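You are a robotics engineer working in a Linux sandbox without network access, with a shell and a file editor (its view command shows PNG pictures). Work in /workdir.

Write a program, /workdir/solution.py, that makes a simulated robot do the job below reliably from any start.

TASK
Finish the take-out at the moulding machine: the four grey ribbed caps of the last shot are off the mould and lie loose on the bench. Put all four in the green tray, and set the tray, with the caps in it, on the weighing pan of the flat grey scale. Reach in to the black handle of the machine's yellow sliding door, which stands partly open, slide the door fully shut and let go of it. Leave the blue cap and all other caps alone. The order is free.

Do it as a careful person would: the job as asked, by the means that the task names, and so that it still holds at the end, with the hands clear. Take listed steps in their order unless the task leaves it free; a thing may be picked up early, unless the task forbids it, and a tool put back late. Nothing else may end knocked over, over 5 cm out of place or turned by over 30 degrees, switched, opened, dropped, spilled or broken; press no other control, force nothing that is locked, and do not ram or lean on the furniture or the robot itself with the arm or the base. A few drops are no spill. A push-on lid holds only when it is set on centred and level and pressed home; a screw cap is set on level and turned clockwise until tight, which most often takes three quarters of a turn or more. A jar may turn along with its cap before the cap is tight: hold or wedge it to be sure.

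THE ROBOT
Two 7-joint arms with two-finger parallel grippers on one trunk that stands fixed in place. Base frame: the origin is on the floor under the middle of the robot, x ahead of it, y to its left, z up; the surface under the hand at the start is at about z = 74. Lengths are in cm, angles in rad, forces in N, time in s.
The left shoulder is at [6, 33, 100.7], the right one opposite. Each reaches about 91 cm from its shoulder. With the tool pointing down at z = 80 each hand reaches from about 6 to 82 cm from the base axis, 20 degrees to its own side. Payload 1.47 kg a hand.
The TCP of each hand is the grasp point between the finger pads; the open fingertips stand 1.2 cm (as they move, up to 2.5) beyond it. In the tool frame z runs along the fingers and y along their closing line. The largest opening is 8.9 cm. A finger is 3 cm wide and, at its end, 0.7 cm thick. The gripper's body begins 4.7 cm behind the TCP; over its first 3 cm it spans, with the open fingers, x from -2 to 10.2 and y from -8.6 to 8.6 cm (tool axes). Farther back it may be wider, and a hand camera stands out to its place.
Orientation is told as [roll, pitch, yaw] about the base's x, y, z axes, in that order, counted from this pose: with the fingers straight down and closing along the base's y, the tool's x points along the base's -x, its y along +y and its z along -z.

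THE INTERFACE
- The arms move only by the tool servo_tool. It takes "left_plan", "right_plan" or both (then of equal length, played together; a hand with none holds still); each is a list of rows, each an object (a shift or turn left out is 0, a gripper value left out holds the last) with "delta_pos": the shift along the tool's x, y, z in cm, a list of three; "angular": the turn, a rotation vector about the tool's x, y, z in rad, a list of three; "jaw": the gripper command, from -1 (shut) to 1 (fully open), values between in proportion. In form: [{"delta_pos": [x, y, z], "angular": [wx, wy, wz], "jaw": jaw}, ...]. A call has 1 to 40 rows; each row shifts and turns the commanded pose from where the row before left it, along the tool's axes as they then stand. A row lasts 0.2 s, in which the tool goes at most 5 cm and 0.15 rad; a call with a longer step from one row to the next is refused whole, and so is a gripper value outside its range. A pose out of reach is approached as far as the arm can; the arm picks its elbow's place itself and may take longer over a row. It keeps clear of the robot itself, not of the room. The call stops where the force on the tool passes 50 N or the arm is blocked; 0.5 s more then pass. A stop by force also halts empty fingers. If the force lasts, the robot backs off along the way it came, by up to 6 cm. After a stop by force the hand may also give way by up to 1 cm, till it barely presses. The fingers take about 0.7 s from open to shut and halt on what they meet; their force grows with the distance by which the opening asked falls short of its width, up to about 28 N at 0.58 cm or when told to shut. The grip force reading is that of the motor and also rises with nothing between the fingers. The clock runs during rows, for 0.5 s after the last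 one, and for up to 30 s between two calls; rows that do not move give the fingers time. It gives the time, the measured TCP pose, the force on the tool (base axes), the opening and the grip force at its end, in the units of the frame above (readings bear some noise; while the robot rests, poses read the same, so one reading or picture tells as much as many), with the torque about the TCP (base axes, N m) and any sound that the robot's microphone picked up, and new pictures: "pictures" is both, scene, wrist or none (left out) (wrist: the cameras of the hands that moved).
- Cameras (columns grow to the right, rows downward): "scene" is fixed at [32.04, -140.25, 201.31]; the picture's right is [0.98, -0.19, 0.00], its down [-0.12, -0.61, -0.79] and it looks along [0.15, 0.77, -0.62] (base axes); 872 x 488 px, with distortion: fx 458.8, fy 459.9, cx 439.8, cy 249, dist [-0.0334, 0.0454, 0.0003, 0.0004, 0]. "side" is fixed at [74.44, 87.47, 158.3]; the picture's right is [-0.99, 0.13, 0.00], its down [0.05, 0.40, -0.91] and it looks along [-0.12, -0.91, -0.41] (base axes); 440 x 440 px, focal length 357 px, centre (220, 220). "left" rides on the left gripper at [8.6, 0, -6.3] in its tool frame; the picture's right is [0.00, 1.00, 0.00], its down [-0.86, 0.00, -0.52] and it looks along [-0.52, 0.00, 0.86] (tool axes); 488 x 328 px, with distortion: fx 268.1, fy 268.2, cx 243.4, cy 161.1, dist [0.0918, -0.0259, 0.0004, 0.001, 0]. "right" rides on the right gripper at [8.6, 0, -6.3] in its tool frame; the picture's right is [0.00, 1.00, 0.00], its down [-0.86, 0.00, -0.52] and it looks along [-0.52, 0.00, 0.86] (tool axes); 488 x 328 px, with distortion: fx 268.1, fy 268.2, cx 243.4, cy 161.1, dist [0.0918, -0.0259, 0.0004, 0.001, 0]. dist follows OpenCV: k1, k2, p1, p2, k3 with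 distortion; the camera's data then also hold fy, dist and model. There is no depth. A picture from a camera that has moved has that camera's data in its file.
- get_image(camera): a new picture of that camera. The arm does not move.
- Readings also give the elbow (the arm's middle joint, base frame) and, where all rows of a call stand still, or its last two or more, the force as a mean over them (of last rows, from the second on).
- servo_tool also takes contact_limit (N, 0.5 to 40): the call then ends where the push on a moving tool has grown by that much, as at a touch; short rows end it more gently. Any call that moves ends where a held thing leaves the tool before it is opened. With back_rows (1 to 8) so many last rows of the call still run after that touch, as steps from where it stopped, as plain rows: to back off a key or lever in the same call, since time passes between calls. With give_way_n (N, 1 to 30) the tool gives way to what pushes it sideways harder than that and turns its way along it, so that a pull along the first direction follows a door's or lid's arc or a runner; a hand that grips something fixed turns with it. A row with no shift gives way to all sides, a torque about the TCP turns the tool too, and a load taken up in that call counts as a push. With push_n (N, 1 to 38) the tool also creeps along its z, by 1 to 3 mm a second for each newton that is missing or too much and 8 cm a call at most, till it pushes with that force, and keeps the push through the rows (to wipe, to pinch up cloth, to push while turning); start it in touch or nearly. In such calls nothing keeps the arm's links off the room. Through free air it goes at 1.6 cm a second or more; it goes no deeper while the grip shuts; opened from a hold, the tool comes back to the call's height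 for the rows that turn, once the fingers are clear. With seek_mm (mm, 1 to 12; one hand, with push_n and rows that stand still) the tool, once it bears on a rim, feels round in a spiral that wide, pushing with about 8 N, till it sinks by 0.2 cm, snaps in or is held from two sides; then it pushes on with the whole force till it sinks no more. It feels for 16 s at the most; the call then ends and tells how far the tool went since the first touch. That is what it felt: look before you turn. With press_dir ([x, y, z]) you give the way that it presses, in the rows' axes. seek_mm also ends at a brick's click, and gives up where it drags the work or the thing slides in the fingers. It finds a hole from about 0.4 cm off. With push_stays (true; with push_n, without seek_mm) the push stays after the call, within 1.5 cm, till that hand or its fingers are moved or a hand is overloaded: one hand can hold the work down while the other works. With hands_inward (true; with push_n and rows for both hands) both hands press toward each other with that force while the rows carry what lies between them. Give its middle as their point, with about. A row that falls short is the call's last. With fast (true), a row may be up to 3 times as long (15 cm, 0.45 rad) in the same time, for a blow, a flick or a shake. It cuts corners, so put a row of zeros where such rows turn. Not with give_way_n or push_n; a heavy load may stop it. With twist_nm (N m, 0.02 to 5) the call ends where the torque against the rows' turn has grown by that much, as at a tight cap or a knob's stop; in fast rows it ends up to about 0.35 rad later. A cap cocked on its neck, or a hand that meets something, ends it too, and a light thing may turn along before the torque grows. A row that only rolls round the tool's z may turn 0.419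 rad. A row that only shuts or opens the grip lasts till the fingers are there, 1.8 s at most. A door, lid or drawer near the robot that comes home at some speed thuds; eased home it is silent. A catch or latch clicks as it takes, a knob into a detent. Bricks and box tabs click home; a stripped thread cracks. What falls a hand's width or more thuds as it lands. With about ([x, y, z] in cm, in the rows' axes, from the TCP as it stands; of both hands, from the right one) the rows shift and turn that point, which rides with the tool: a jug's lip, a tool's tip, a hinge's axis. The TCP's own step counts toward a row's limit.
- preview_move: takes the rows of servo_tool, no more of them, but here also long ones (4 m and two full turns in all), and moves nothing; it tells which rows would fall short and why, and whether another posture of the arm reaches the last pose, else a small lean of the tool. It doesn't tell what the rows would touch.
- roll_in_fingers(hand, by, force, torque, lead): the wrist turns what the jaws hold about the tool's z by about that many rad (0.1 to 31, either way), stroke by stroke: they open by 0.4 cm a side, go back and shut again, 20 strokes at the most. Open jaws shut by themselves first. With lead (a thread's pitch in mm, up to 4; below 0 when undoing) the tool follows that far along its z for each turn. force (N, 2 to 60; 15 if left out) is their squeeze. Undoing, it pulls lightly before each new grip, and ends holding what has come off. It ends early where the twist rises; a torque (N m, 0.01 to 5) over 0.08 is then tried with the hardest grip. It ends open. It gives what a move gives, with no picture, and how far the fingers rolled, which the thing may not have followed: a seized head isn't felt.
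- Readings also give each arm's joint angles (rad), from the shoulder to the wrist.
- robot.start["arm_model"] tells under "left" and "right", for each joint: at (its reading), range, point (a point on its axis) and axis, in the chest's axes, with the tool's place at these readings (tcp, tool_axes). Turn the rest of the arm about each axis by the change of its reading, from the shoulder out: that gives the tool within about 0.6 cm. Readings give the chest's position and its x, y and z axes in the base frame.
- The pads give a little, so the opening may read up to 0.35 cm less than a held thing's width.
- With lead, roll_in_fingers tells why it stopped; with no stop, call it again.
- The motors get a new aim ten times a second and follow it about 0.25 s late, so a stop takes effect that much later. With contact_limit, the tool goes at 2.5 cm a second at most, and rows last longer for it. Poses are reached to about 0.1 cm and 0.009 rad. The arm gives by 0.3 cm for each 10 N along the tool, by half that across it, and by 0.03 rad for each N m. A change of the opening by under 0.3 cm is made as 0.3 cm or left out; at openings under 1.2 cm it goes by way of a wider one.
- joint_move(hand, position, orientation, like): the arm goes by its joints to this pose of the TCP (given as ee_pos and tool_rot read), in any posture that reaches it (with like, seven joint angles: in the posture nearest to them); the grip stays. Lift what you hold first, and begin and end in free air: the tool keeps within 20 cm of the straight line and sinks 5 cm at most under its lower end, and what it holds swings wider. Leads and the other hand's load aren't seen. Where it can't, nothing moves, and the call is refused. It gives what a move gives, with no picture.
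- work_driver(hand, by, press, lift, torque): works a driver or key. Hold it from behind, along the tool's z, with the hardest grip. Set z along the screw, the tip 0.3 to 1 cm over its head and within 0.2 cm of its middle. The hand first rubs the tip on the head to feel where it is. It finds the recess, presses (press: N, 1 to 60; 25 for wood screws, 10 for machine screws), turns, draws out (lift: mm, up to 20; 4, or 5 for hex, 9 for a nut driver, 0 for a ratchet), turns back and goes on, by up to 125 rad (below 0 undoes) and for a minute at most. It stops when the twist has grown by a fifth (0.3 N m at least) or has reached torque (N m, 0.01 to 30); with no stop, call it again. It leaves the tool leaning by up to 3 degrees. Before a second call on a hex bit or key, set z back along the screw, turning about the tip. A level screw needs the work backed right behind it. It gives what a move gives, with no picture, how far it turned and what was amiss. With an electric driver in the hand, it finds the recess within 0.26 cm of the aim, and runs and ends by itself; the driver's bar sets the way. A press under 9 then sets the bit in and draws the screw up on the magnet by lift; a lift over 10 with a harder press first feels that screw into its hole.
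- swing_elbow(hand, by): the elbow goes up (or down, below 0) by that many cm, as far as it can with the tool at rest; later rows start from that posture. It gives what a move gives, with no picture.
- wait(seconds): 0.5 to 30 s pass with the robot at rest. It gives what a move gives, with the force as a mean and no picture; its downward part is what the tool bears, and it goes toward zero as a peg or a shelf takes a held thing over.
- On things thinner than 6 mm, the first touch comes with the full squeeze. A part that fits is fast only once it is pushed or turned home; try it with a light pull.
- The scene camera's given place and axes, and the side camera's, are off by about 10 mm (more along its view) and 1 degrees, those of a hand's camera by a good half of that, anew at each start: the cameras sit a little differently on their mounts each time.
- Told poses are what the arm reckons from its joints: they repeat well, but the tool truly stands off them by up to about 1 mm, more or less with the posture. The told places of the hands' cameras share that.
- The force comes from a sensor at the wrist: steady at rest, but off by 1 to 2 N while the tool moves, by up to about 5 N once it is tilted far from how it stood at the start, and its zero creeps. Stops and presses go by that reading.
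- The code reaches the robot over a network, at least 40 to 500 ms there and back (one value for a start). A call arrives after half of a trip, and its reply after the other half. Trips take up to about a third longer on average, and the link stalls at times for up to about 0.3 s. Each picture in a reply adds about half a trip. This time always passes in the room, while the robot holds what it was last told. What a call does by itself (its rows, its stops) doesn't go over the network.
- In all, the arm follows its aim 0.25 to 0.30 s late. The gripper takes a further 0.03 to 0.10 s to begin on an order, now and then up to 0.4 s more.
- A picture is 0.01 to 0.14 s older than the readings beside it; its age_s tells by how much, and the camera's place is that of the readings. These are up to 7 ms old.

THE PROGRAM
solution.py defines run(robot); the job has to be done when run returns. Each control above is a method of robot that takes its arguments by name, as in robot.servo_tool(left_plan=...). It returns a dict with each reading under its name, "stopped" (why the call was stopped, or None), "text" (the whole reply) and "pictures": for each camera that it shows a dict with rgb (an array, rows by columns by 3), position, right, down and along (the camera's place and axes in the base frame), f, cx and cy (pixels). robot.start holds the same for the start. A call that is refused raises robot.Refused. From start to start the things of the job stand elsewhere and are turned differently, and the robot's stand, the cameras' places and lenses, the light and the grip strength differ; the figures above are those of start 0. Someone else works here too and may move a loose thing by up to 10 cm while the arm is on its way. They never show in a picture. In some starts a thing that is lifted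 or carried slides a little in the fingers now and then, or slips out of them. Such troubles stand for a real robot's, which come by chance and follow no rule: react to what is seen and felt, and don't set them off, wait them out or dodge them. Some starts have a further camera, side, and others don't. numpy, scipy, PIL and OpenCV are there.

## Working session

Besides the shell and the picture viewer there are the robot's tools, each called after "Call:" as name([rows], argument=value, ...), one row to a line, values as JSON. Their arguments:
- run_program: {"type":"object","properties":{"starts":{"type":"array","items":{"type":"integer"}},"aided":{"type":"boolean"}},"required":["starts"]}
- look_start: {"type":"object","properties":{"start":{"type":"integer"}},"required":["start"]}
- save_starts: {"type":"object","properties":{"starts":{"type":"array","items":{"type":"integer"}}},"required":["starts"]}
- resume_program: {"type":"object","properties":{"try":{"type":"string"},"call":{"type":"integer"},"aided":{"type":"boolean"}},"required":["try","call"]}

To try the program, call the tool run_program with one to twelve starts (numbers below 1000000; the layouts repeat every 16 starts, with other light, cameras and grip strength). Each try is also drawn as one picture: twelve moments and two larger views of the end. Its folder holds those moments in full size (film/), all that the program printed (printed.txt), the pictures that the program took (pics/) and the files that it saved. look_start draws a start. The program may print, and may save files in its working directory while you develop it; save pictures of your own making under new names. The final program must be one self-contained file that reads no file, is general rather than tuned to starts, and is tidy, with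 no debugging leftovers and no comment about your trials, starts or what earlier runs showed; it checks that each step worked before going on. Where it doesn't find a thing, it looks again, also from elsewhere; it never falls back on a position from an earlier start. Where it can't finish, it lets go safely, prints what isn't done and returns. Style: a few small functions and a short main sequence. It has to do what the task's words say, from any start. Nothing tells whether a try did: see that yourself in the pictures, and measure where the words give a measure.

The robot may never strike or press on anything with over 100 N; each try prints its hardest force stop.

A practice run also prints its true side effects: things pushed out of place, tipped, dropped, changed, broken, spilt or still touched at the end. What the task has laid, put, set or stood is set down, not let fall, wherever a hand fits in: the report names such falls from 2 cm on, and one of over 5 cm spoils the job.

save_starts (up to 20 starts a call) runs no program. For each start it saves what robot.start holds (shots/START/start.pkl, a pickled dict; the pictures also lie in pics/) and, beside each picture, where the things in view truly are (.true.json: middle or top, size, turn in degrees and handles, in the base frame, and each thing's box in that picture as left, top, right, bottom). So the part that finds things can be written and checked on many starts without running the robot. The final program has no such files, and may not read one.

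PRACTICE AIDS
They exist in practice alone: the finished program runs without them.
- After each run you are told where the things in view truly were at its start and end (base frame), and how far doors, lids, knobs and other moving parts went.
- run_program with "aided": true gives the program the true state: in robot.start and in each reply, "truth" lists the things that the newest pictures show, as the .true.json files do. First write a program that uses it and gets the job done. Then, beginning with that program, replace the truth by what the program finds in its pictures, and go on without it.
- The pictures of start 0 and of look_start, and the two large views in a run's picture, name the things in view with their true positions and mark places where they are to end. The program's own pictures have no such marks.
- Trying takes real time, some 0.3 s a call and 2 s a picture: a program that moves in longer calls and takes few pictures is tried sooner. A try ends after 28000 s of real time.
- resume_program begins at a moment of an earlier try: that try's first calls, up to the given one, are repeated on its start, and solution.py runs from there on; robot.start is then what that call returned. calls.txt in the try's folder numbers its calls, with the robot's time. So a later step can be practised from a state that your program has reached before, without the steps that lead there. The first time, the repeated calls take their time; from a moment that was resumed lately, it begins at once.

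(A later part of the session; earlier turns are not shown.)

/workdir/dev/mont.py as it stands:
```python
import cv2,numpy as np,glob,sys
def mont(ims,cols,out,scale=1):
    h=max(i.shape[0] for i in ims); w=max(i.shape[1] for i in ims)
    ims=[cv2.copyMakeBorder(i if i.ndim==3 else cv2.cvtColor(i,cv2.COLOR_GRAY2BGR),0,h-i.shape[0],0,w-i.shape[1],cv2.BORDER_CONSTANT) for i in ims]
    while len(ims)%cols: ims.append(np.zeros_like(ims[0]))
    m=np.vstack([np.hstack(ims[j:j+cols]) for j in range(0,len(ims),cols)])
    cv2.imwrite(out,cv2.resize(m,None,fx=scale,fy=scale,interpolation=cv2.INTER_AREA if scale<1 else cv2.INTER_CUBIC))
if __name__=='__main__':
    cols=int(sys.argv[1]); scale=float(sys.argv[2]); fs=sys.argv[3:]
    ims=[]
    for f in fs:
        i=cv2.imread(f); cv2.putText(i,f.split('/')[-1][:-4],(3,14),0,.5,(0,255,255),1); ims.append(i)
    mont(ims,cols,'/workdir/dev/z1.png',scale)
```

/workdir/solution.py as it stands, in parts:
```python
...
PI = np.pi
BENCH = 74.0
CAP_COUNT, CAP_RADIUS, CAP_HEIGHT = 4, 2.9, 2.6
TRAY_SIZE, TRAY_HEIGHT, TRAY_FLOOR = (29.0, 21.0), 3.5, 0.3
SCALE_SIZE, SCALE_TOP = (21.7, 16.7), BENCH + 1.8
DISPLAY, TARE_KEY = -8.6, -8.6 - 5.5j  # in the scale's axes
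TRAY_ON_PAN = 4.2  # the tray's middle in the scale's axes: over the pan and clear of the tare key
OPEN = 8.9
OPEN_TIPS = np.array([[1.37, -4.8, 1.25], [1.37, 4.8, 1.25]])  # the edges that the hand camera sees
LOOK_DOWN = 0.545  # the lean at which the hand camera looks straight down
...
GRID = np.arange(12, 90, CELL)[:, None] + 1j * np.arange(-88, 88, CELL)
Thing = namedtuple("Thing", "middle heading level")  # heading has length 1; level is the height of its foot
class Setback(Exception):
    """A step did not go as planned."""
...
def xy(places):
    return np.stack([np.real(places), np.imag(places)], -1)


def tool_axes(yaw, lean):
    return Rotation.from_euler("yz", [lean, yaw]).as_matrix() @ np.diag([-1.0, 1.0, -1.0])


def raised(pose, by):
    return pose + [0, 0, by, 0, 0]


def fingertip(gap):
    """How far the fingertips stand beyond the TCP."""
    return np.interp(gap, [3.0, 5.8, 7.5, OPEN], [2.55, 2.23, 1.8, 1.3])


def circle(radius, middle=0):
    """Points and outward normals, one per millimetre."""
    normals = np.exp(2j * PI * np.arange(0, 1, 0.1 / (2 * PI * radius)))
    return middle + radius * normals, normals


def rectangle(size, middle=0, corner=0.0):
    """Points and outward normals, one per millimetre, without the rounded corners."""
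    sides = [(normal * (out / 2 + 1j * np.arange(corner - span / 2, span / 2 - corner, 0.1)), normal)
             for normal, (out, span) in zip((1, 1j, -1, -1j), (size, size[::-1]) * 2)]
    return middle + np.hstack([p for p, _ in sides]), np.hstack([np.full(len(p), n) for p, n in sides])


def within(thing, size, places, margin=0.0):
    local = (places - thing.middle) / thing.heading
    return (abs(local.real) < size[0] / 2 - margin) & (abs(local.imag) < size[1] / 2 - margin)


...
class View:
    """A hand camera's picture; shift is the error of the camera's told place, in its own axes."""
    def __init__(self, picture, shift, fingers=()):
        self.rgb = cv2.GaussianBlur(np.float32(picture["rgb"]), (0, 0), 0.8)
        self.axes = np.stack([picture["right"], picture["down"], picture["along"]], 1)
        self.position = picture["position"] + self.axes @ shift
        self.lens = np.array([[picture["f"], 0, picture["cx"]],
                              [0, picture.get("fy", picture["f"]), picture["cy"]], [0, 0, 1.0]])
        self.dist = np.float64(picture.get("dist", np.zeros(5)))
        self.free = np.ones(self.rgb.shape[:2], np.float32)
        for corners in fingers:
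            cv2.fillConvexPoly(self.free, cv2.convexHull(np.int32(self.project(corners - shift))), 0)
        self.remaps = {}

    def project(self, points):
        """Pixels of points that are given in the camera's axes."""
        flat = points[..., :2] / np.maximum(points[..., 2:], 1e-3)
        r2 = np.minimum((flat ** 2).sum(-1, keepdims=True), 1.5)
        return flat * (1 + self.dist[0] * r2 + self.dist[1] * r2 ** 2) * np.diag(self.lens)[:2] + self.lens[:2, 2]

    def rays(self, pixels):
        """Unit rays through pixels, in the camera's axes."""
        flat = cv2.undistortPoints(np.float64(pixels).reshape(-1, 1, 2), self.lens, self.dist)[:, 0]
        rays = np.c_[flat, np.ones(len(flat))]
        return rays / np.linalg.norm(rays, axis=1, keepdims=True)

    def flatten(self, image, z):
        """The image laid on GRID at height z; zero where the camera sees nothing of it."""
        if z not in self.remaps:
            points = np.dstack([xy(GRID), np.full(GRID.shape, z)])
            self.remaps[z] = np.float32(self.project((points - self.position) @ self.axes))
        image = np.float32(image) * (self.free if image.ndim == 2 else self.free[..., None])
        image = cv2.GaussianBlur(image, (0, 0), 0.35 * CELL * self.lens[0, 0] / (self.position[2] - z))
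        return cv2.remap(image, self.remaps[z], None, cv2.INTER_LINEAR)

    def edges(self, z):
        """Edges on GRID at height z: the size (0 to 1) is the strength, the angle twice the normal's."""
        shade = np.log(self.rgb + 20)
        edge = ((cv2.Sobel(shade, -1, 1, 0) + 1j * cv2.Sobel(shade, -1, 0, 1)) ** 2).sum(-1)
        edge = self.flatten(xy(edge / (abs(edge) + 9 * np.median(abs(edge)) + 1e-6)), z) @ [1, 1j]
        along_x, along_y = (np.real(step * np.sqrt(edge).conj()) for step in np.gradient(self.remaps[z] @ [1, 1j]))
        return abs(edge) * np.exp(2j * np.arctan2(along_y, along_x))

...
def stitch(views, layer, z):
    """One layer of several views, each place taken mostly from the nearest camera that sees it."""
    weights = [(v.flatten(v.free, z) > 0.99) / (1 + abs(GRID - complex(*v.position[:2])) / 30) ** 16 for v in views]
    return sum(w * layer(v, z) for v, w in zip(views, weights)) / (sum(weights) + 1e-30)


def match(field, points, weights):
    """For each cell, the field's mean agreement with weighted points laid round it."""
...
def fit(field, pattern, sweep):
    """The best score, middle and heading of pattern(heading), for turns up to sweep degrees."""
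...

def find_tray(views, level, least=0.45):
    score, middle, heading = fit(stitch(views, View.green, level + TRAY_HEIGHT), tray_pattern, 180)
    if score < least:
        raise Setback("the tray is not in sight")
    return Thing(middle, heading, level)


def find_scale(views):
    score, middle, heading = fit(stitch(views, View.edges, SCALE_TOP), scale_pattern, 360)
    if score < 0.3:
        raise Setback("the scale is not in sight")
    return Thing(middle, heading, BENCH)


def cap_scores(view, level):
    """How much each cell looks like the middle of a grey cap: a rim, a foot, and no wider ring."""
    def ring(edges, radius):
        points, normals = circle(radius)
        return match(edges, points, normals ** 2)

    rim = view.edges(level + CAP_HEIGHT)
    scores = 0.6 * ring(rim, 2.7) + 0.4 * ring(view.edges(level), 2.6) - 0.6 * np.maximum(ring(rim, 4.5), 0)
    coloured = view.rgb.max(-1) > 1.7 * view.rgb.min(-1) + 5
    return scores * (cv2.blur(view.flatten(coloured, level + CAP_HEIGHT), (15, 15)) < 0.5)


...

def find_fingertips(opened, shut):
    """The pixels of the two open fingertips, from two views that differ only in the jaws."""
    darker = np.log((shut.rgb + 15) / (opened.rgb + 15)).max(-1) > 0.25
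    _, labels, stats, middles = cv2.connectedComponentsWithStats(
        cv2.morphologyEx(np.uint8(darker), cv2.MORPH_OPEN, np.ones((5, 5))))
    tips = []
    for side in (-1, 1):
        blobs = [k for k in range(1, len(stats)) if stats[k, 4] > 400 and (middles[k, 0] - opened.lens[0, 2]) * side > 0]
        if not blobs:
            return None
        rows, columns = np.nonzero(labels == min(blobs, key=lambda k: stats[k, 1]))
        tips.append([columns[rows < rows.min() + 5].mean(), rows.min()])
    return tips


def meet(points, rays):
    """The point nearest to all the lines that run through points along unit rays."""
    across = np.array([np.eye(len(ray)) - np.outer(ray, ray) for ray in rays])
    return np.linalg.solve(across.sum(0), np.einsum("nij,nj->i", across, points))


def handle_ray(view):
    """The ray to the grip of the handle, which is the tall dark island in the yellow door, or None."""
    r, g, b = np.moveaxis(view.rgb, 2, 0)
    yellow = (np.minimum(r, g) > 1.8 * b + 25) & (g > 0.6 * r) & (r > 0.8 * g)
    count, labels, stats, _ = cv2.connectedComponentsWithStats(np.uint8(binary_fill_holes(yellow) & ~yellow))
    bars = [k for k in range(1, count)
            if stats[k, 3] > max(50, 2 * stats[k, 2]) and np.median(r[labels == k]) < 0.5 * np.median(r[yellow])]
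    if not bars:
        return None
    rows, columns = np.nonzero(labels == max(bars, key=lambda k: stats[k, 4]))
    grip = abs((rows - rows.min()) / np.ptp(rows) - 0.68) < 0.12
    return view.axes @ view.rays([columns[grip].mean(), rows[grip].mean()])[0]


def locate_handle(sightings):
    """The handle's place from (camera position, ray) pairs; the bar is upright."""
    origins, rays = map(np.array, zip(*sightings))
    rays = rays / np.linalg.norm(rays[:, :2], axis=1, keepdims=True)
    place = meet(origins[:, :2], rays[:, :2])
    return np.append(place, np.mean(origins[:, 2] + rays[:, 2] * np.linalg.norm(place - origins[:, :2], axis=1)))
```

View /workdir/dev/z1.png

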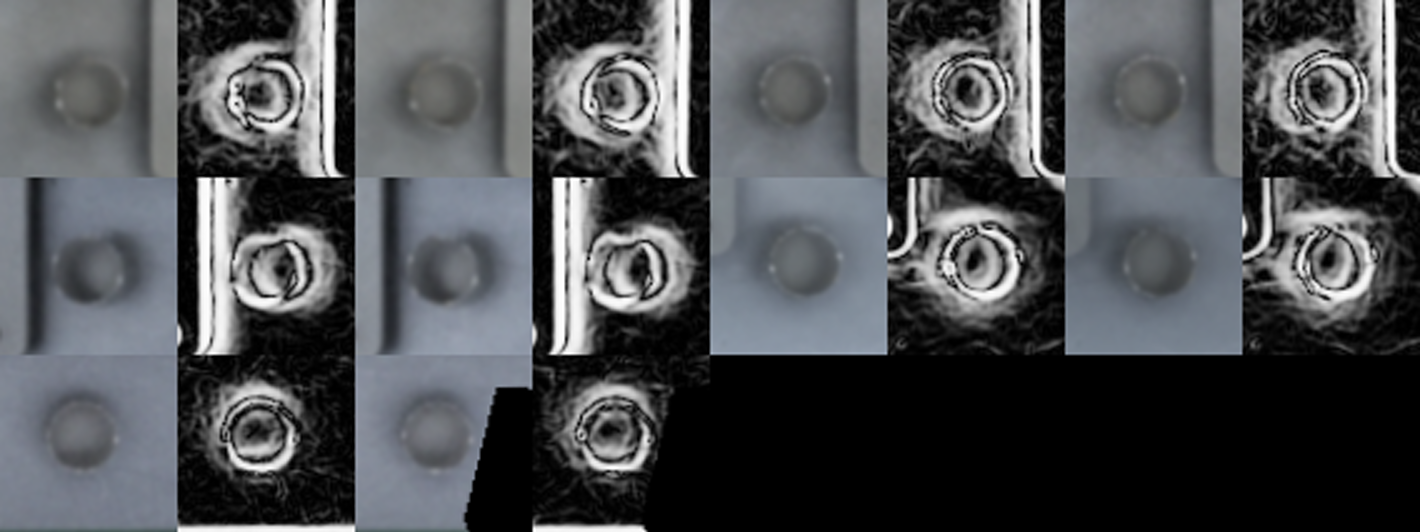

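```bash
cd /workdir && python3 - <<'E'
s=open('solution.py').read()
a=s.index('def cap_scores'); b=s.index('def find_fingertips')
s=s[:a]+'''def ring_scores(edges, radius):
    """How well each quarter of a ring fits round each cell."""
    points, normals = circle(radius)
    quarter = np.round(np.angle(normals) / (PI / 2)) % 4
    return np.array([match(edges, points[quarter == k], normals[quarter == k] ** 2) for k in range(4)])


def find_caps(views, level, least):
    """Grey caps that stand at this level, the clearest first: a rim, a foot, and no wider ring."""
    scores, wide = [], []
    for view in views:
        rim = view.edges(level + CAP_HEIGHT)
        quarters = 0.6 * ring_scores(rim, 2.7) + 0.4 * ring_scores(view.edges(level), 2.6)
        peak = view.rgb.max(-1)
        not_grey = (peak > 1.7 * view.rgb.min(-1)) | (peak < 0.4 * np.median(peak))
        grey = cv2.blur(view.flatten(not_grey, level + CAP_HEIGHT), (15, 15)) < 0.5
        scores.append((quarters.mean(0) + quarters.min(0)) / 2 * grey)
        wide.append(ring_scores(rim, 4.6).mean(0))
    scores = np.max(scores, 0) - 2 * np.maximum(maximum_filter(np.max(wide, 0), 25) - 0.48, 0)
    peaks = (scores > least) & (scores == maximum_filter(scores, 25))
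    caps = []
    for place in GRID[peaks][np.argsort(-scores[peaks])]:
        if all(abs(place - cap) > 5 for cap in caps):
            caps.append(place)
    return caps


'''+s[b:]
s=s.replace('''self.project(corners - shift))), 0)''','''self.project(corners))), 0)''')
s=s.replace('''        """Pixels of points that are given in the camera's axes."""
        flat = points[..., :2] / np.maximum(points[..., 2:], 1e-3)''','''        local = (points - self.position) @ self.axes
        flat = local[..., :2] / np.maximum(local[..., 2:], 1e-3)''')
s=s.replace('''        """Unit rays through pixels, in the camera's axes."""
''','').replace("rays = np.c_[flat, np.ones(len(flat))]\n","rays = np.c_[flat, np.ones(len(flat))] @ self.axes.T\n")
s=s.replace('''            points = np.dstack([xy(GRID), np.full(GRID.shape, z)])
            self.remaps[z] = np.float32(self.project((points - self.position) @ self.axes))''','''            self.remaps[z] = np.float32(self.project(np.dstack([xy(GRID), np.full(GRID.shape, z)])))''')
s=s.replace("return view.axes @ view.rays([columns","return view.rays([columns")
s=s.replace("TRAY_ON_PAN = 4.2 ","TRAY_ON_PAN = 3.8 ").replace("DISPLAY, TARE_KEY = -8.6, -8.6 - 5.5j ","PAN, DISPLAY, TARE_KEY = 1.8, -8.6, -8.6 - 5.5j ")
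a=s.index('def find_tray'); b=s.index('def find_scale')
s=s[:a]+'''def find_tray(views, level, least=0.45):
    score, middle, heading = fit(stitch(views, View.green, level + TRAY_HEIGHT), tray_pattern, 180)
    print("  tray", round(float(score), 2), np.round(middle, 1), np.angle(heading, True).round(1), level)
    if score < least:
        raise Setback("the tray is not in sight")
    return Thing(middle, heading, level)


'''+s[b:]
s+='''

# ---------------------------------------------------------------- moving

class Hand:
    def __init__(self, robot, name, side):
        self.robot, self.name, self.side = robot, name, side
        self.shoulder = 6 + 33j * side
        self.other, self.parked, self.holding = None, False, False
        self.camera_shifts = []
        self.note(robot.start)

    def note(self, reply):
        self.axes = Rotation.from_euler("xyz", reply[self.name + "_tool_rot"]).as_matrix() @ tool_axes(0, 0)
        yaw = np.arctan2(-self.axes[0, 1], self.axes[1, 1]) % (2 * PI)
        self.pose = np.array([*reply[self.name + "_ee_pos"], yaw, np.arctan2(self.axes[2, 0], -self.axes[2, 2])])
        self.gap = reply[self.name + "_gripper_width"]
        if reply.get("stopped") or self.holding:
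            print("   ", self.name, np.round(self.pose, 2), self.gap, reply[self.name + "_ft_force"], reply["stopped"])
        return reply

    def twist(self, pose):
        """How far the wrist is turned from the middle of its range."""
        return pose[3] - PI - np.angle(complex(*pose[:2]) - self.shoulder)

    def strain(self, pose):
        """A cost for how awkward a low pose is; infinite if it is clearly out of reach."""
        wrist = abs(complex(*pose[:2]) + 24.7 * np.sin(pose[4]) * np.exp(1j * pose[3]) - self.shoulder)
        if not (19 < wrist < 69 and abs(self.twist(pose)) < 2.4 and 0.2 < pose[3] < 2 * PI - 0.2):
            return np.inf
        return 0.25 * self.twist(pose) ** 2 + 3 * abs(pose[4]) + 0.3 * max(0, 22 - wrist, wrist - 64)

    def rows(self, path, step, turn):
        rows, last, axes = [], self.pose, self.axes
        for goal in path:
            count = int(max(np.linalg.norm((goal - last)[:3]) / step, np.linalg.norm((goal - last)[3:]) / turn)) + 1
            for pose in np.linspace(last, goal, count + 1)[1:]:
                next_axes = tool_axes(*pose[3:])
                rows.append({"delta_pos": ((pose - last)[:3] @ axes).tolist(),
                             "angular": Rotation.from_matrix(axes.T @ next_axes).as_rotvec().tolist()})
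                last, axes = pose, next_axes
        return rows

    def can_follow(self, path):
        try:
            return "short" not in self.robot.preview_move(**{self.name + "_plan": self.rows(path, 10, 0.4)})["text"]
        except self.robot.Refused:
            return False

    def play(self, rows, **options):
        """Runs the rows up to the first stop and gives the last reply."""
        for first in range(0, len(rows), 40):
            reply = self.note(self.robot.servo_tool(**{self.name + "_plan": rows[first:first + 40]}, **options))
            if reply["stopped"]:
                break
        return reply

    def set_out(self):
        """Only one hand at a time is away from its parking place."""
        self.other.park()
        self.parked = False

    def move(self, *path, step=4.0, turn=0.12, **options):
        stopped = self.play(self.rows(path, step, turn), **options)["stopped"]
        if stopped:
            raise Setback(stopped)
        if np.linalg.norm((self.pose - path[-1])[:3]) > 1.5:
            raise Setback("the hand fell short of its aim")

    def swing(self, pose):
        """Goes through free air to the pose, with the elbow up."""
        azimuth = np.angle(complex(*pose[:2]) - self.shoulder)
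        posture = [-self.side * azimuth, -0.3, 0, 1.8, 0, 1.2 - pose[4], self.side * self.twist(pose)]
        try:
            self.note(self.robot.joint_move(hand=self.name, position=pose[:3].tolist(),
                                            orientation=[0, pose[4], pose[3]], like=posture))
        except self.robot.Refused:
            self.play(self.rows([pose], 4.0, 0.12))
        self.note(self.robot.wait(seconds=0.5))

    def park(self):
        if not self.parked:
            self.swing(overlook(43 + 48j * self.side, 58))
            self.parked = True

    def jaws(self, gap):
        self.play([{"jaw": 2 * gap / OPEN - 1}])

    def grip(self, least, most):
        self.jaws(0)
        self.holding = least < self.gap < most
        if not self.holding:
            raise Setback(f"the fingers shut to {self.gap} cm")

    def carry(self, *path):
        held = self.gap
        try:
            self.move(*path, step=2.0, turn=0.06)
        finally:
            self.holding = self.gap > held / 2
        if not self.holding:
            raise Setback("the thing has slipped out")

    def lower(self, z):
        """Goes gently down to height z or to a touch, and gives what is left of the way."""
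        self.play(self.rows([raised(self.pose, z - self.pose[2])], 0.3, 0.12), contact_limit=5)
        return self.pose[2] - z

    def let_go(self):
        """Sets down whatever is held where it is, and rises clear of the bench."""
        if self.holding:
            self.lower(BENCH + 2)
            self.holding = False
        if self.pose[2] < BENCH + 15:
            self.jaws(min(self.gap + 1.6, OPEN))
            self.play(self.rows([raised(self.pose, BENCH + 18 - self.pose[2])], 3.0, 0.12))

    def picture(self):
        """A picture, and the corners of the fingers that hide part of it."""
        tip = fingertip(self.gap) + 0.2
        finger = np.array([[x, self.gap / 2 + y, z] for x in (-1.5, 1.5)
                           for y, z in ((-0.1, tip), (0.8, tip), (-0.1, -4), (2.2, -4))])
        fingers = [self.pose[:3] + finger * [1, side, 1] @ self.axes.T for side in (-1, 1)]
        return self.robot.get_image(camera=self.name)["pictures"][self.name], fingers

    def view(self, picture, fingers):
        return View(picture, np.median(self.camera_shifts or [np.zeros(3)], 0), fingers)

    def look(self):
        return self.view(*self.picture())

    def look_round_fingers(self):
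        """Views with shut and with open jaws; the fingertips in them tell where the camera truly is."""
        shots = []
        for gap in (0, OPEN):
            self.jaws(gap)
            shots.append(self.picture())
        shut, opened = (View(picture, np.zeros(3)) for picture, _ in shots)
        tips = find_fingertips(opened, shut)
        if tips and abs(tips[0][1] - tips[1][1]) < 15:
            shift = meet(self.pose[:3] + OPEN_TIPS @ self.axes.T, opened.rays(tips)) - opened.position
            if np.linalg.norm(shift) < 3:
                self.camera_shifts.append(shift @ opened.axes)
        return [self.view(*shot) for shot in shots]

    def look_down_on(self, place, height):
        self.set_out()
        self.swing(overlook(place, height))
        return self.look()


def overlook(place, height):
    """The pose that holds the hand camera this high over a place, looking straight down."""
    camera = np.array([place.real, place.imag, BENCH + height])
    return np.array([*(camera - tool_axes(PI, LOOK_DOWN) @ [8.6, 0, -6.3]), PI, LOOK_DOWN])


def hold_pose(place, level, gap, yaw, lean):
    """The pose in which the pads are at a place, with the fingertips just above the level."""
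    place = place + 1.1 * np.sin(lean) * np.exp(1j * yaw)
    z = level + 0.45 + fingertip(gap) * np.cos(lean) + 1.5 * abs(np.sin(lean))
    return np.array([place.real, place.imag, z, yaw, lean])


def crowding(obstacles, place, yaw, inner, outer):
    """A cost for obstacles near the fingers, which sweep from inner to outer on both sides of a place."""
    sweep = np.array([[-1.5], [0], [1.5]]) + 1j * np.outer([-1, 1], np.linspace(inner, outer, 3)).ravel()
    return 2 * max(0, 2 - obstacles.query(xy(place + sweep.ravel() * np.exp(1j * yaw)))[0].min()) ** 2


# ---------------------------------------------------------------- the bench

class Bench:
    """What is known of the tray, the scale, the caps and the clutter round them."""

    def __init__(self, hands):
        self.hands = hands
        self.tray = self.scale = None
        self.loose, self.in_tray, self.clutter = [], [], np.zeros(0)

    def hands_by_distance(self):
        return sorted(self.hands, key=lambda hand: abs((self.tray.middle + self.scale.middle) / 2 - hand.shoulder))

    def level_at(self, place):
        return SCALE_TOP if within(self.scale, SCALE_SIZE, place, 0.5) else BENCH

    def note_tray(self, views):
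        self.tray = find_tray(views, self.tray.level if self.tray else BENCH)
        if self.tray.level != self.level_at(self.tray.middle):
            self.tray = find_tray(views, self.level_at(self.tray.middle))

    def survey(self, attempt):
        """Looks over the whole bench, from somewhat different places at each attempt."""
        offset = 4 * np.exp(2.4j * attempt) if attempt else 0
        views = []
        for hand, y in product(self.hands, (48, 15)):
            hand.set_out()
            hand.swing(overlook(43 + 1j * y * hand.side + offset, 58))
            views += hand.look_round_fingers()
        self.scale = find_scale(views)
        self.note_tray(views)
        floor = (stitch(views, View.green, BENCH) > 0) & ~within(self.tray, TRAY_SIZE, GRID, -2)
        bench_ys = GRID[0, floor.mean(0) < 0.3].imag
        caps = [cap for cap in find_caps(views, BENCH, 0.22) if cap.real > 17 and cap.imag in bench_ys]
        self.loose = [cap for cap in caps if not within(self.tray, TRAY_SIZE, cap)]
        marks = GRID[(abs(stitch(views, View.edges, BENCH + 1.5)) > 0.9) & ~within(self.tray, TRAY_SIZE, GRID, -2)]
        self.clutter = marks[np.all([abs(marks - cap) > 4.5 for cap in caps] + [marks.real > 19], 0)]
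        print("survey", np.round(self.scale.middle, 1), np.round(self.loose, 1))

    def inspect_tray(self):
        """Looks down into the tray, following it if it is not where it was."""
        for _ in range(3):
            aim = self.tray.middle
            view = self.hands_by_distance()[0].look_down_on(aim - 3, 43)
            self.note_tray([view])
            if abs(self.tray.middle - aim) < 3:
                break
        caps = find_caps([view], self.tray.level + TRAY_FLOOR, 0.22)
        self.in_tray = [cap for cap in caps if within(self.tray, TRAY_SIZE, cap, 1)]
        print("  in tray", np.round((np.array(self.in_tray) - self.tray.middle) / self.tray.heading, 1))

    def inspect_scale(self):
        self.scale = find_scale([self.hands_by_distance()[0].look_down_on(self.scale.middle - 5, 38)])

    def obstacles(self, but=None):
        """A search tree of the outlines of everything on the bench but one thing."""
        outlines = [circle(CAP_RADIUS, cap)[0] for cap in self.loose + self.in_tray if cap is not but]
        outlines += [thing.middle + thing.heading * rectangle(size)[0]
                     for thing, size in ((self.tray, TRAY_SIZE), (self.scale, SCALE_SIZE)) if thing is not but]
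        return cKDTree(xy(np.hstack(outlines + [self.clutter])))

    def tray_is_on_pan(self):
        pan, key = (self.scale.middle + self.scale.heading * part for part in (PAN, TARE_KEY))
        return abs(self.tray.middle - pan) < 3.5 and not within(self.tray, TRAY_SIZE, key, -0.9)


# ---------------------------------------------------------------- the caps

def free_spots(bench):
    """Places for a cap in the tray with their costs; the best leave the long walls' middles free."""
    local = np.array([complex(u, v) for u, v in product(np.arange(-9.5, 10), np.arange(-5.5, 6))])
    spots = bench.tray.middle + bench.tray.heading * local
    costs = 0.5 * abs(abs(local.real) + 1j * abs(local.imag) - (7.5 + 4.5j))
    return [(cost, spot) for cost, spot in zip(costs, spots) if all(abs(spot - cap) > 7.3 for cap in bench.in_tray)]


def cap_holds(hand, obstacles, spots, level, lean, luck):
    """The ways to hold a cap at one of the spots as (cost, pose), the best first."""
    holds = []
    for (cost, spot), yaw in product(spots, np.arange(0.3, 6.1, 0.2)):
        pose = hold_pose(spot, level, 2 * CAP_RADIUS, yaw, lean)
        cost += hand.strain(pose) + np.random.uniform(0, luck)
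        if cost < np.inf:
            holds.append((cost + crowding(obstacles, spot, yaw, 3.4, 5.2), pose))
    return sorted(holds, key=lambda hold: hold[0])


def plan_cap(bench, cap, luck):
    """A hand, and the poses in which it takes the cap up and sets it down level."""
    obstacles, spots = bench.obstacles(but=cap), sorted(free_spots(bench), key=lambda spot: spot[0])
    plans = []
    for rank, hand in enumerate(bench.hands_by_distance()):
        for lean in (0, -0.25, 0.25, 0.45):
            picks = cap_holds(hand, obstacles, [(0, cap)], bench.level_at(cap), lean, luck)[:6:2]
            places = cap_holds(hand, obstacles, spots[:60] if picks else [], bench.tray.level + TRAY_FLOOR, lean, luck)
            plans += [(a + b + 2 * rank, hand, pick, place) for (a, pick), (b, place) in product(picks, places[:12:4])]
    for cost, hand, pick, place in sorted(plans, key=lambda plan: plan[0])[:25]:
        if hand.can_follow([raised(pick, 13), pick, *cap_way(pick, place), place, raised(place, 13)]):
            print("cap", np.round(cap, 1), hand.name, round(cost, 1), pick[3:].round(2), place.round(1))
            return hand, pick, place
        print("  preview fails", hand.name, pick.round(1), place.round(1))
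    raise Setback("no way was found to bring the cap to the tray")


def cap_way(pick, place):
    """The way between two holds, low but clear of the tray's wall."""
    z = place[2] - TRAY_FLOOR + TRAY_HEIGHT + 0.9
    return [raised(pose, z - pose[2]) for pose in (pick, place)]


def bring_cap(bench, cap, luck):
    hand, pick, place = plan_cap(bench, cap, luck)
    hand.set_out()
    hand.jaws(8.2)
    hand.move(raised(pick, 13), raised(pick, 6.5))
    seen = [place for place in find_caps([hand.look()], bench.level_at(cap), 0.18) if abs(place - cap) < 2.5]
    if not seen:
        raise Setback("the cap is not where it was seen")
    pick[:2] += xy(seen[0] - cap)
    hand.move(raised(pick, 6.5))
    if hand.lower(pick[2]) > 0.9:
        raise Setback("a finger met something beside the cap")
    hand.grip(2.2, 6.4)
    way = cap_way(pick, place)
    hand.carry(*way)
    if hand.lower(place[2] - 1) > 2.7:
        hand.carry(*way[::-1])
        raise Setback("the place in the tray is not free")


def fill_tray(bench, attempt):
    """Brings the loose caps to the tray; later attempts also try the less clear ones, and other holds."""
    for cap in bench.loose[:CAP_COUNT - len(bench.in_tray) + attempt]:
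        if len(bench.in_tray) < CAP_COUNT:
            if try_step(bring_cap, bench, cap, 0.7 * attempt):
                bench.loose.remove(cap)
            bench.inspect_tray()


# ---------------------------------------------------------------- the tray

def tray_way(bench, grip, yaw, lean, turn):
    """The pose that holds the tray's wall at grip (in the tray's axes), and the way to the pan.

    The tray is squared up first and then goes straight sideways, so that it never hangs over the tare key.
    """
    tray, scale = bench.tray, bench.scale
    aside = np.clip(((tray.middle - scale.middle) / scale.heading).imag, -22, 22)
    squared, goal = (scale.middle + scale.heading * (TRAY_ON_PAN + 1j * y) for y in (aside, 0))
    stations = [(tray.middle + share * (squared - tray.middle), share * turn) for share in np.linspace(0, 1, 7)]
    way = [hold_pose(middle + grip * tray.heading * np.exp(1j * turned), BENCH + 4 + TRAY_FLOOR, 0, yaw + turned, lean)
           for middle, turned in stations + [(goal, turn)]]
    return raised(way[0], tray.level - BENCH - 4), way


def plan_tray(bench, luck):
    """A hand, and how it holds and turns the tray."""
    tray, obstacles = bench.tray, bench.obstacles(but=bench.tray)
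    plans = []
    for (rank, hand), along, wall, flip, end, lean in product(
            enumerate(bench.hands_by_distance()), (0, -2.5, 2.5), (-1, 1), (-1, 1), (-1j, 1j), (0, -0.25, 0.25)):
        grip, yaw = along + 1j * wall * (TRAY_SIZE[1] / 2 - 0.2), np.angle(flip * tray.heading) % (2 * PI)
        turn = np.angle(end * bench.scale.heading / tray.heading)
        pick, way = tray_way(bench, grip, yaw, lean, turn)
        cost = (hand.strain(pick) + hand.strain(way[-1]) + abs(turn) + abs(along) + rank + np.random.uniform(0, luck)
                + crowding(obstacles, tray.middle + grip * tray.heading, yaw, 0.8, 2.4))
        if cost < np.inf:
            plans.append((cost, hand, (grip, yaw, lean, turn), [raised(pick, 15), pick, *way, raised(way[-1], -3)]))
    for cost, hand, hold, path in sorted(plans, key=lambda plan: plan[0])[:25]:
        if hand.can_follow(path):
            print("tray", hand.name, round(cost, 1), np.round(hold, 2))
            return hand, hold
        print("  preview fails", hand.name, np.round(hold, 2))
    raise Setback("no way was found to bring the tray to the scale")


def weigh_tray(bench, luck):
    hand, hold = plan_tray(bench, luck)
    pick, _ = tray_way(bench, *hold)
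    hand.set_out()
    hand.jaws(3)
    hand.move(raised(pick, 15), raised(pick, 8))
    seen = find_tray([hand.look()], bench.tray.level, least=0.2)
    if abs(seen.middle - bench.tray.middle) > 1.5 or abs((seen.heading / bench.tray.heading).imag) > 0.08:
        raise Setback("the tray is not where it was seen")
    pick, way = tray_way(bench, *hold)
    hand.move(raised(pick, 5))
    left = hand.lower(pick[2])
    if left > 2:
        raise Setback("a finger met something at the tray's wall")
    if left > 0.3:
        hand.move(raised(hand.pose, 0.4))
    hand.grip(0.1, 1.2)
    hand.carry(*way)


# ---------------------------------------------------------------- the door

def facing_door(x, y, z):
    return np.array([x, y, z, PI, PI / 2])


def sight_handle(hand, stands):
    """Looks at the door from one stand after the other, until the handle has been seen twice."""
    sightings = []
    for stand in stands:
        hand.swing(facing_door(*stand))
        view = hand.look()
        ray = handle_ray(view)
        if ray is not None:
            sightings.append((view.position, ray))
        if len(sightings) == 2:
            return locate_handle(sightings)
    raise Setback("the door's handle is not in sight")


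def slide_door(hand, handle):
    """Slides the door to the right, to its stop; gives where the handle ends and whether the catch clicked."""
    hold = facing_door(*handle)
    before = hold - [12, 0, 0, 0, 0]
    if not hand.can_follow([before, hold, hold - [0, 22, 0, 0, 0]]):
        raise Setback("the handle is out of reach")
    hand.move(before)
    try:
        hand.move(hold, step=0.5, contact_limit=10)
        hand.grip(2.5, 5)
        reply = hand.play(hand.rows([hand.pose - [0, 39, 0, 0, 0]], 1.0, 0.12), contact_limit=25)
        print("door", reply["stopped"], "click" in reply["text"])
        return hand.pose[1], "click" in reply["text"]
    finally:
        hand.holding = False
        hand.jaws(OPEN)
        hand.play(hand.rows([hand.pose - [12, 0, 0, 0, 0]], 0.5, 0.12), contact_limit=20)


def shut_door(hand, attempt):
    hand.park()
    hand.look_round_fingers()
    hand.set_out()
    x, y, _ = sight_handle(hand, [(50, hand.side * y - 3 * attempt, 135) for y in (34, 18, 2)])
    handle = sight_handle(hand, [(x - 22, y + aside, 129) for aside in (6, -6, 1)])
    print("handle", handle.round(1))
    stop, clicked = slide_door(hand, handle)
    after = sight_handle(hand, [(x - 22, stop + aside, 129) for aside in (-6, 6, 1)])
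    print("after", after.round(1))
    if abs(after[1] - stop) > 2 or not (clicked or abs(after[1] - handle[1]) < 1):
        raise Setback("the door has not latched")


# ---------------------------------------------------------------- the job

def try_step(step, subject, *arguments):
    """Runs a step and tells whether it worked; either way it ends with the hands empty and clear."""
    try:
        step(subject, *arguments)
        return True
    except Setback as setback:
        print(f"{step.__name__}: {setback}")
        return False
    finally:
        for hand in getattr(subject, "hands", []):
            hand.let_go()


def clear_bench(bench, attempt, last):
    bench.survey(attempt)
    bench.inspect_tray()
    fill_tray(bench, attempt)
    if len(bench.in_tray) < CAP_COUNT and not last:
        raise Setback("not all caps are in the tray yet")
    if not bench.tray_is_on_pan():
        if bench.tray.level == BENCH:
            bench.inspect_scale()
            bench.inspect_tray()
        try_step(weigh_tray, bench, 0.7 * attempt)
        bench.tray = bench.tray._replace(middle=bench.scale.middle + TRAY_ON_PAN * bench.scale.heading)
        bench.inspect_tray()
    if len(bench.in_tray) < CAP_COUNT or not bench.tray_is_on_pan():
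        raise Setback("the tray is not yet on the pan with all caps")


def run(robot):
    left, right = hands = Hand(robot, "left", 1), Hand(robot, "right", -1)
    left.other, right.other = right, left
    bench = Bench(hands)
    door_done = any(try_step(shut_door, hand, attempt) for attempt in range(3) for hand in hands)
    bench_done = any(try_step(clear_bench, bench, attempt, attempt >= 5) for attempt in range(7))
    for hand in hands:
        hand.park()
    if not door_done:
        print("Not done: the door is not known to be shut.")
    if not bench_done:
        print("Not done: the tray with all four caps is not known to be on the pan.")
'''
open('solution.py','w').write(s)
E
python3 -c "import solution"
```

```text
(no output)
```

Call:
run_program(starts=[1])

```text
start 1: the program ran to its end; ended at 260 s after 146 calls; force stops 0; side effects: none; picture: runs/009_start1/film.png
truly, at the start (base frame, cm): moulded cap from the upper near mould core middle [22.5, 50.4, 75.3], turned 144.0 degrees; green cap tray middle [50.7, 42.2, 75.7], turned 71.0 degrees; moulded cap from the upper far mould core middle [22.4, 29.4, 75.3], turned -68.0 degrees; moulded cap from the lower near mould core middle [51.0, 18.9, 75.3], turned -7.0 degrees; moulded cap from the lower far mould core middle [39.4, -18.4, 75.3], turned -142.0 degrees; bench scale pan top [52.8, 3.0, 75.8], turned -90.0 degrees; yellow safety door middle [95.6, 83.6, 151.0], slid to 20.0 (shut 0.0, open 82.0)
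truly, at the end (base frame, cm): moulded cap from the upper near mould core middle [59.8, 10.4, 77.5], turned 173.0 degrees; green cap tray middle [54.9, 2.9, 77.5], turned 90.0 degrees; moulded cap from the upper far mould core middle [50.8, -4.4, 77.5], turned -40.0 degrees; moulded cap from the lower near mould core middle [59.6, -4.5, 77.5], turned 57.0 degrees; moulded cap from the lower far mould core middle [51.0, 10.7, 77.5], turned -55.0 degrees; bench scale pan top [52.8, 3.0, 75.8], turned -90.0 degrees; yellow safety door middle [95.6, 63.6, 151.0], slid to 0.0 (shut 0.0, open 82.0)
truly, parts that move: yellow safety door slides from 0 (shut) to 820 (open) mm: 200 at the start, 0 to 200 on the way, 0 at the end; dose minus key slides from 0 (shut) to 2 (open) mm: -0 at the start, -0 to -0 on the way, -0 at the end; speed page key slides from 0 (shut) to 2 (open) mm: -0 at the start, -0 to -0 on the way, -0 at the end; temp page key slides from 0 (shut) to 2 (open) mm: -0 at the start, -0 to -0 on the way, -0 at the end; emergency stop button slides from 0 (shut) to 6 (open) mm: 0 at the start, 0 to 0 on the way, 0 at the end; power off button slides from 0 (shut) to 3 (open) mm: -0 at the start, -0 to -0 on the way, -0 at the end; mould open key slides from 0 (shut) to 2 (open) mm: -0 at the start, -0 to -0 on the way, -0 at the end; nozzle in key slides from 0 (shut) to 2 (open) mm: -0 at the start, -0 to -0 on the way, -0 at the end
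   3.3  0. ]
    left [57.58 47.78 80.97  3.3  -0.  ] 5.72 [0.2, 0.1, 0.0] None
    left [57.66 47.76 77.17  3.3   0.  ] 5.72 [0.4, 0.0, 0.7] stopped in row 15 (left hand): the force on the tool changed by as much as was asked; the commanded pose now lies on the row's line, as far along as the tool got
    left [57.69 47.77 77.17  3.3   0.  ] 5.72 [0.0, 0.2, 0.8] stopped in row 3 (left hand): the force on the tool changed by as much as was asked; the commanded pose now lies on the row's line, as far along as the tool got
  tray 0.88 (51+42.2j) 71.5 74.0
  in tray [ 7.3-4.7j -7.2+3.9j]
cap (50.8+18.6j) left 0.2 [2.5 0. ] [52.9 33.7 77.   3.3  0. ]
    left [52.87 33.66 81.06  3.3  -0.  ] 5.76 [0.2, -0.1, 0.1] None
    left [52.93 33.7  77.2   3.3  -0.  ] 5.76 [-0.2, 0.0, 0.7] stopped in row 15 (left hand): the force on the tool changed by as much as was asked; the commanded pose now lies on the row's line, as far along as the tool got
    left [52.95 33.7  77.19  3.3   0.  ] 5.76 [0.1, -0.1, 0.8] stopped in row 3 (left hand): the force on the tool changed by as much as was asked; the commanded pose now lies on the row's line, as far along as the tool got
  tray 0.87 (51+42.2j) 71.5 74.0
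  in tray [ 7.3-4.7j -7.3-4.8j -7. +4.4j]
cap (39.8-17.8j) left 0.2 [2.1 0. ] [49.1 50.7 77.   3.3  0. ]
    left [49.35 50.66 80.7   3.3   0.  ] 5.72 [0.1, -0.2, 0.3] None
    left [49.36 50.77 76.57  3.3   0.  ] 5.72 [0.2, -0.1, 1.0] stopped in row 16 (left hand): the force on the tool changed by as much as was asked; the commanded pose now lies on the row's line, as far along as the tool got
    left [49.36 50.75 76.56  3.3   0.  ] 5.72 [-0.3, -0.4, 1.1] stopped in row 2 (left hand): the force on the tool changed by as much as was asked; the commanded pose now lies on the row's line, as far along as the tool got
  tray 0.88 (51+42.2j) 71.5 74.0
  in tray [ 7.3+3.9j -7.3-4.8j  7.3-4.7j -7.2+3.9j]
  tray 0.88 (51+42.2j) 71.5 74.0
  in tray [ 7.7+4.1j  7.3-4.7j -7.5-4.8j -6.9+4.2j]
tray left 1.8 [0.  +10.3j 4.39 +0.j  0.   +0.j  0.32 +0.j ]
  tray 0.32 (50.6+42.8j) 72.0 74.0
    left [44.52  3.03 81.32  4.71  0.  ] 0.32 [0.2, 0.1, -2.0] None
    left [44.49  3.04 79.46  4.71  0.  ] 0.29 [0.1, 0.1, -0.9] stopped in row 9 (left hand): the force on the tool changed by as much as was asked; the commanded pose now lies on the row's line, as far along as the tool got
  tray 0.47 (52-1.8j) 0.0 74.0
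  tray 0.81 (55.2+3j) 90.0 75.8
  in tray [ 7.4+4.j  -7.6-4.6j  7.4-4.8j -7.4+4.j ]
```

View /workdir/runs/009_start1/film.png

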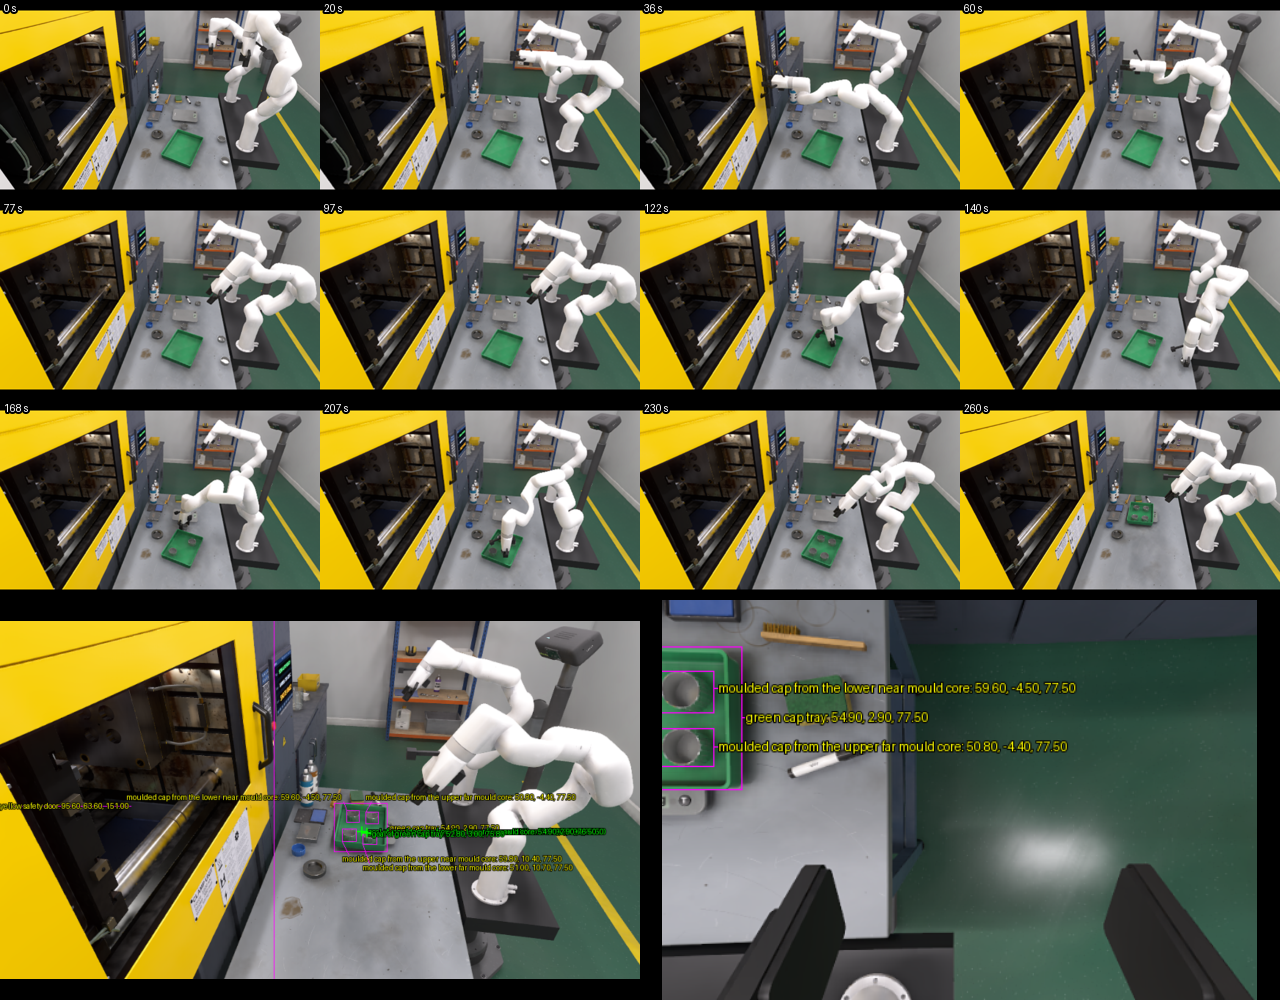

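```bash
cd /workdir/runs/009_start1 && cut -c1-150 printed.txt | head -30; ls pics | head -80 | tr '\n' ' '; tail -42 calls.txt | cut -c1-220
```

```text
handle [ 90.6  35.8 122.2]
    left [ 90.63  15.83 122.26   3.17   1.57] 3.65 [0.2, -0.9, 0.9] stopped in row 24 (left hand): the force on the tool changed by as much as was ask
door stopped in row 24 (left hand): the force on the tool changed by as much as was asked; the commanded pose now lies on the row's line, as far along
after [ 90.6  15.8 122.1]
  tray 0.75 (51+42.4j) 71.5 74.0
survey (51.2+3.2j) [23. +29.j  23. +49.8j 50.8+18.6j 39.8-17.8j]
  tray 0.89 (51+42.2j) 71.5 74.0
  in tray []
cap (23+29j) left 1.9 [ 3.1  -0.25] [44.6 36.6 77.3  3.3 -0.2]
    left [44.62 36.53 81.54  3.3  -0.24] 5.72 [0.0, -0.1, -0.1] None
    left [44.64 36.53 76.88  3.3  -0.25] 5.72 [-0.2, 0.2, 1.2] stopped in row 18 (left hand): the force on the tool changed by as much as was asked; t
    left [44.64 36.53 76.88  3.3  -0.25] 5.72 [-0.4, 0.0, 1.4] stopped in row 2 (left hand): the force on the tool changed by as much as was asked; th
  tray 0.88 (51+42.2j) 71.5 74.0
  in tray [-7.2+3.9j]
cap (23+49.8j) left 0.6 [3.1 0. ] [57.6 47.9 77.   3.3  0. ]
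    left [57.58 47.78 80.97  3.3  -0.  ] 5.72 [0.2, 0.1, 0.0] None
    left [57.66 47.76 77.17  3.3   0.  ] 5.72 [0.4, 0.0, 0.7] stopped in row 15 (left hand): the force on the tool changed by as much as was asked; th
    left [57.69 47.77 77.17  3.3   0.  ] 5.72 [0.0, 0.2, 0.8] stopped in row 3 (left hand): the force on the tool changed by as much as was asked; the
  tray 0.88 (51+42.2j) 71.5 74.0
  in tray [ 7.3-4.7j -7.2+3.9j]
cap (50.8+18.6j) left 0.2 [2.5 0. ] [52.9 33.7 77.   3.3  0. ]
    left [52.87 33.66 81.06  3.3  -0.  ] 5.76 [0.2, -0.1, 0.1] None
    left [52.93 33.7  77.2   3.3  -0.  ] 5.76 [-0.2, 0.0, 0.7] stopped in row 15 (left hand): the force on the tool changed by as much as was asked; t
    left [52.95 33.7  77.19  3.3   0.  ] 5.76 [0.1, -0.1, 0.8] stopped in row 3 (left hand): the force on the tool changed by as much as was asked; th
  tray 0.87 (51+42.2j) 71.5 74.0
  in tray [ 7.3-4.7j -7.3-4.8j -7. +4.4j]
cap (39.8-17.8j) left 0.2 [2.1 0. ] [49.1 50.7 77.   3.3  0. ]
    left [49.35 50.66 80.7   3.3   0.  ] 5.72 [0.1, -0.2, 0.3] None
    left [49.36 50.77 76.57  3.3   0.  ] 5.72 [0.2, -0.1, 1.0] stopped in row 16 (left hand): the force on the tool changed by as much as was asked; t
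    left [49.36 50.75 76.56  3.3   0.  ] 5.72 [-0.3, -0.4, 1.1] stopped in row 2 (left hand): the force on the tool changed by as much as was asked; t
000_left.json 000_left.png 000_right.json 000_right.png 000_scene.json 000_scene.png 000_side.json 000_side.png 005_left.json 005_left.png 007_left.json 007_left.png 013_left.json 013_left.png 017_left.json 017_left.png 020_left.json 020_left.png 024_left.json 024_left.png 037_left.json 037_left.png 041_left.json 041_left.png 046_left.json 046_left.png 048_left.json 048_left.png 053_left.json 053_left.png 055_left.json 055_left.png 062_right.json 062_right.png 064_right.json 064_right.png 069_right.json 069_right.png 071_right.json 071_right.png 077_left.json 077_left.png 082_left.json 082_left.png 096_left.json 096_left.png 100_left.json 100_left.png 113_left.json 113_left.png 118_left.json 118_left.png 131_left.json 131_left.png 136_left.json 136_left.png 148_left.json 148_left.png 152_left.json 152_left.png 155_left.json 155_left.png 160_left.json 160_left.png 171_left.json 171_left.png 105 180.0 s servo_tool
106 181.6 s servo_tool
107 183.5 s joint_move
108 184.6 s wait
109 184.6 s get_image
110 185.9 s preview_move
111 186.9 s servo_tool
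112 191.1 s servo_tool
113 191.2 s get_image
114 192.4 s servo_tool
115 197.4 s servo_tool
116 199.1 s servo_tool
117 207.3 s servo_tool
118 211.1 s servo_tool
119 212.2 s servo_tool
120 213.2 s servo_tool
121 214.9 s servo_tool
122 217.1 s joint_move
123 218.2 s wait
124 218.2 s get_image
125 222.2 s joint_move
126 223.2 s wait
127 223.2 s get_image
128 227.1 s joint_move
129 228.1 s wait
130 228.1 s get_image
131 229.1 s preview_move
132 230.3 s servo_tool
133 233.7 s servo_tool
134 233.7 s get_image
135 234.8 s servo_tool
136 238.8 s servo_tool
137 239.9 s servo_tool
138 245.9 s servo_tool
139 248.2 s servo_tool
140 249.6 s servo_tool
141 251.2 s servo_tool
142 253.7 s joint_move
143 254.7 s wait
144 254.8 s get_image
145 258.7 s joint_move
146 259.7 s wait
```

```bash
cd /workdir/runs/009_start1 && grep door printed.txt | rev | cut -c1-30 | rev; python3 /workdir/dev/mont.py 3 1 pics/037_left.png pics/136_left.png pics/148_left.png pics/152_left.png pics/160_left.png pics/171_left.png
```

```text
bash: rev: command not found
bash: rev: command not found
```

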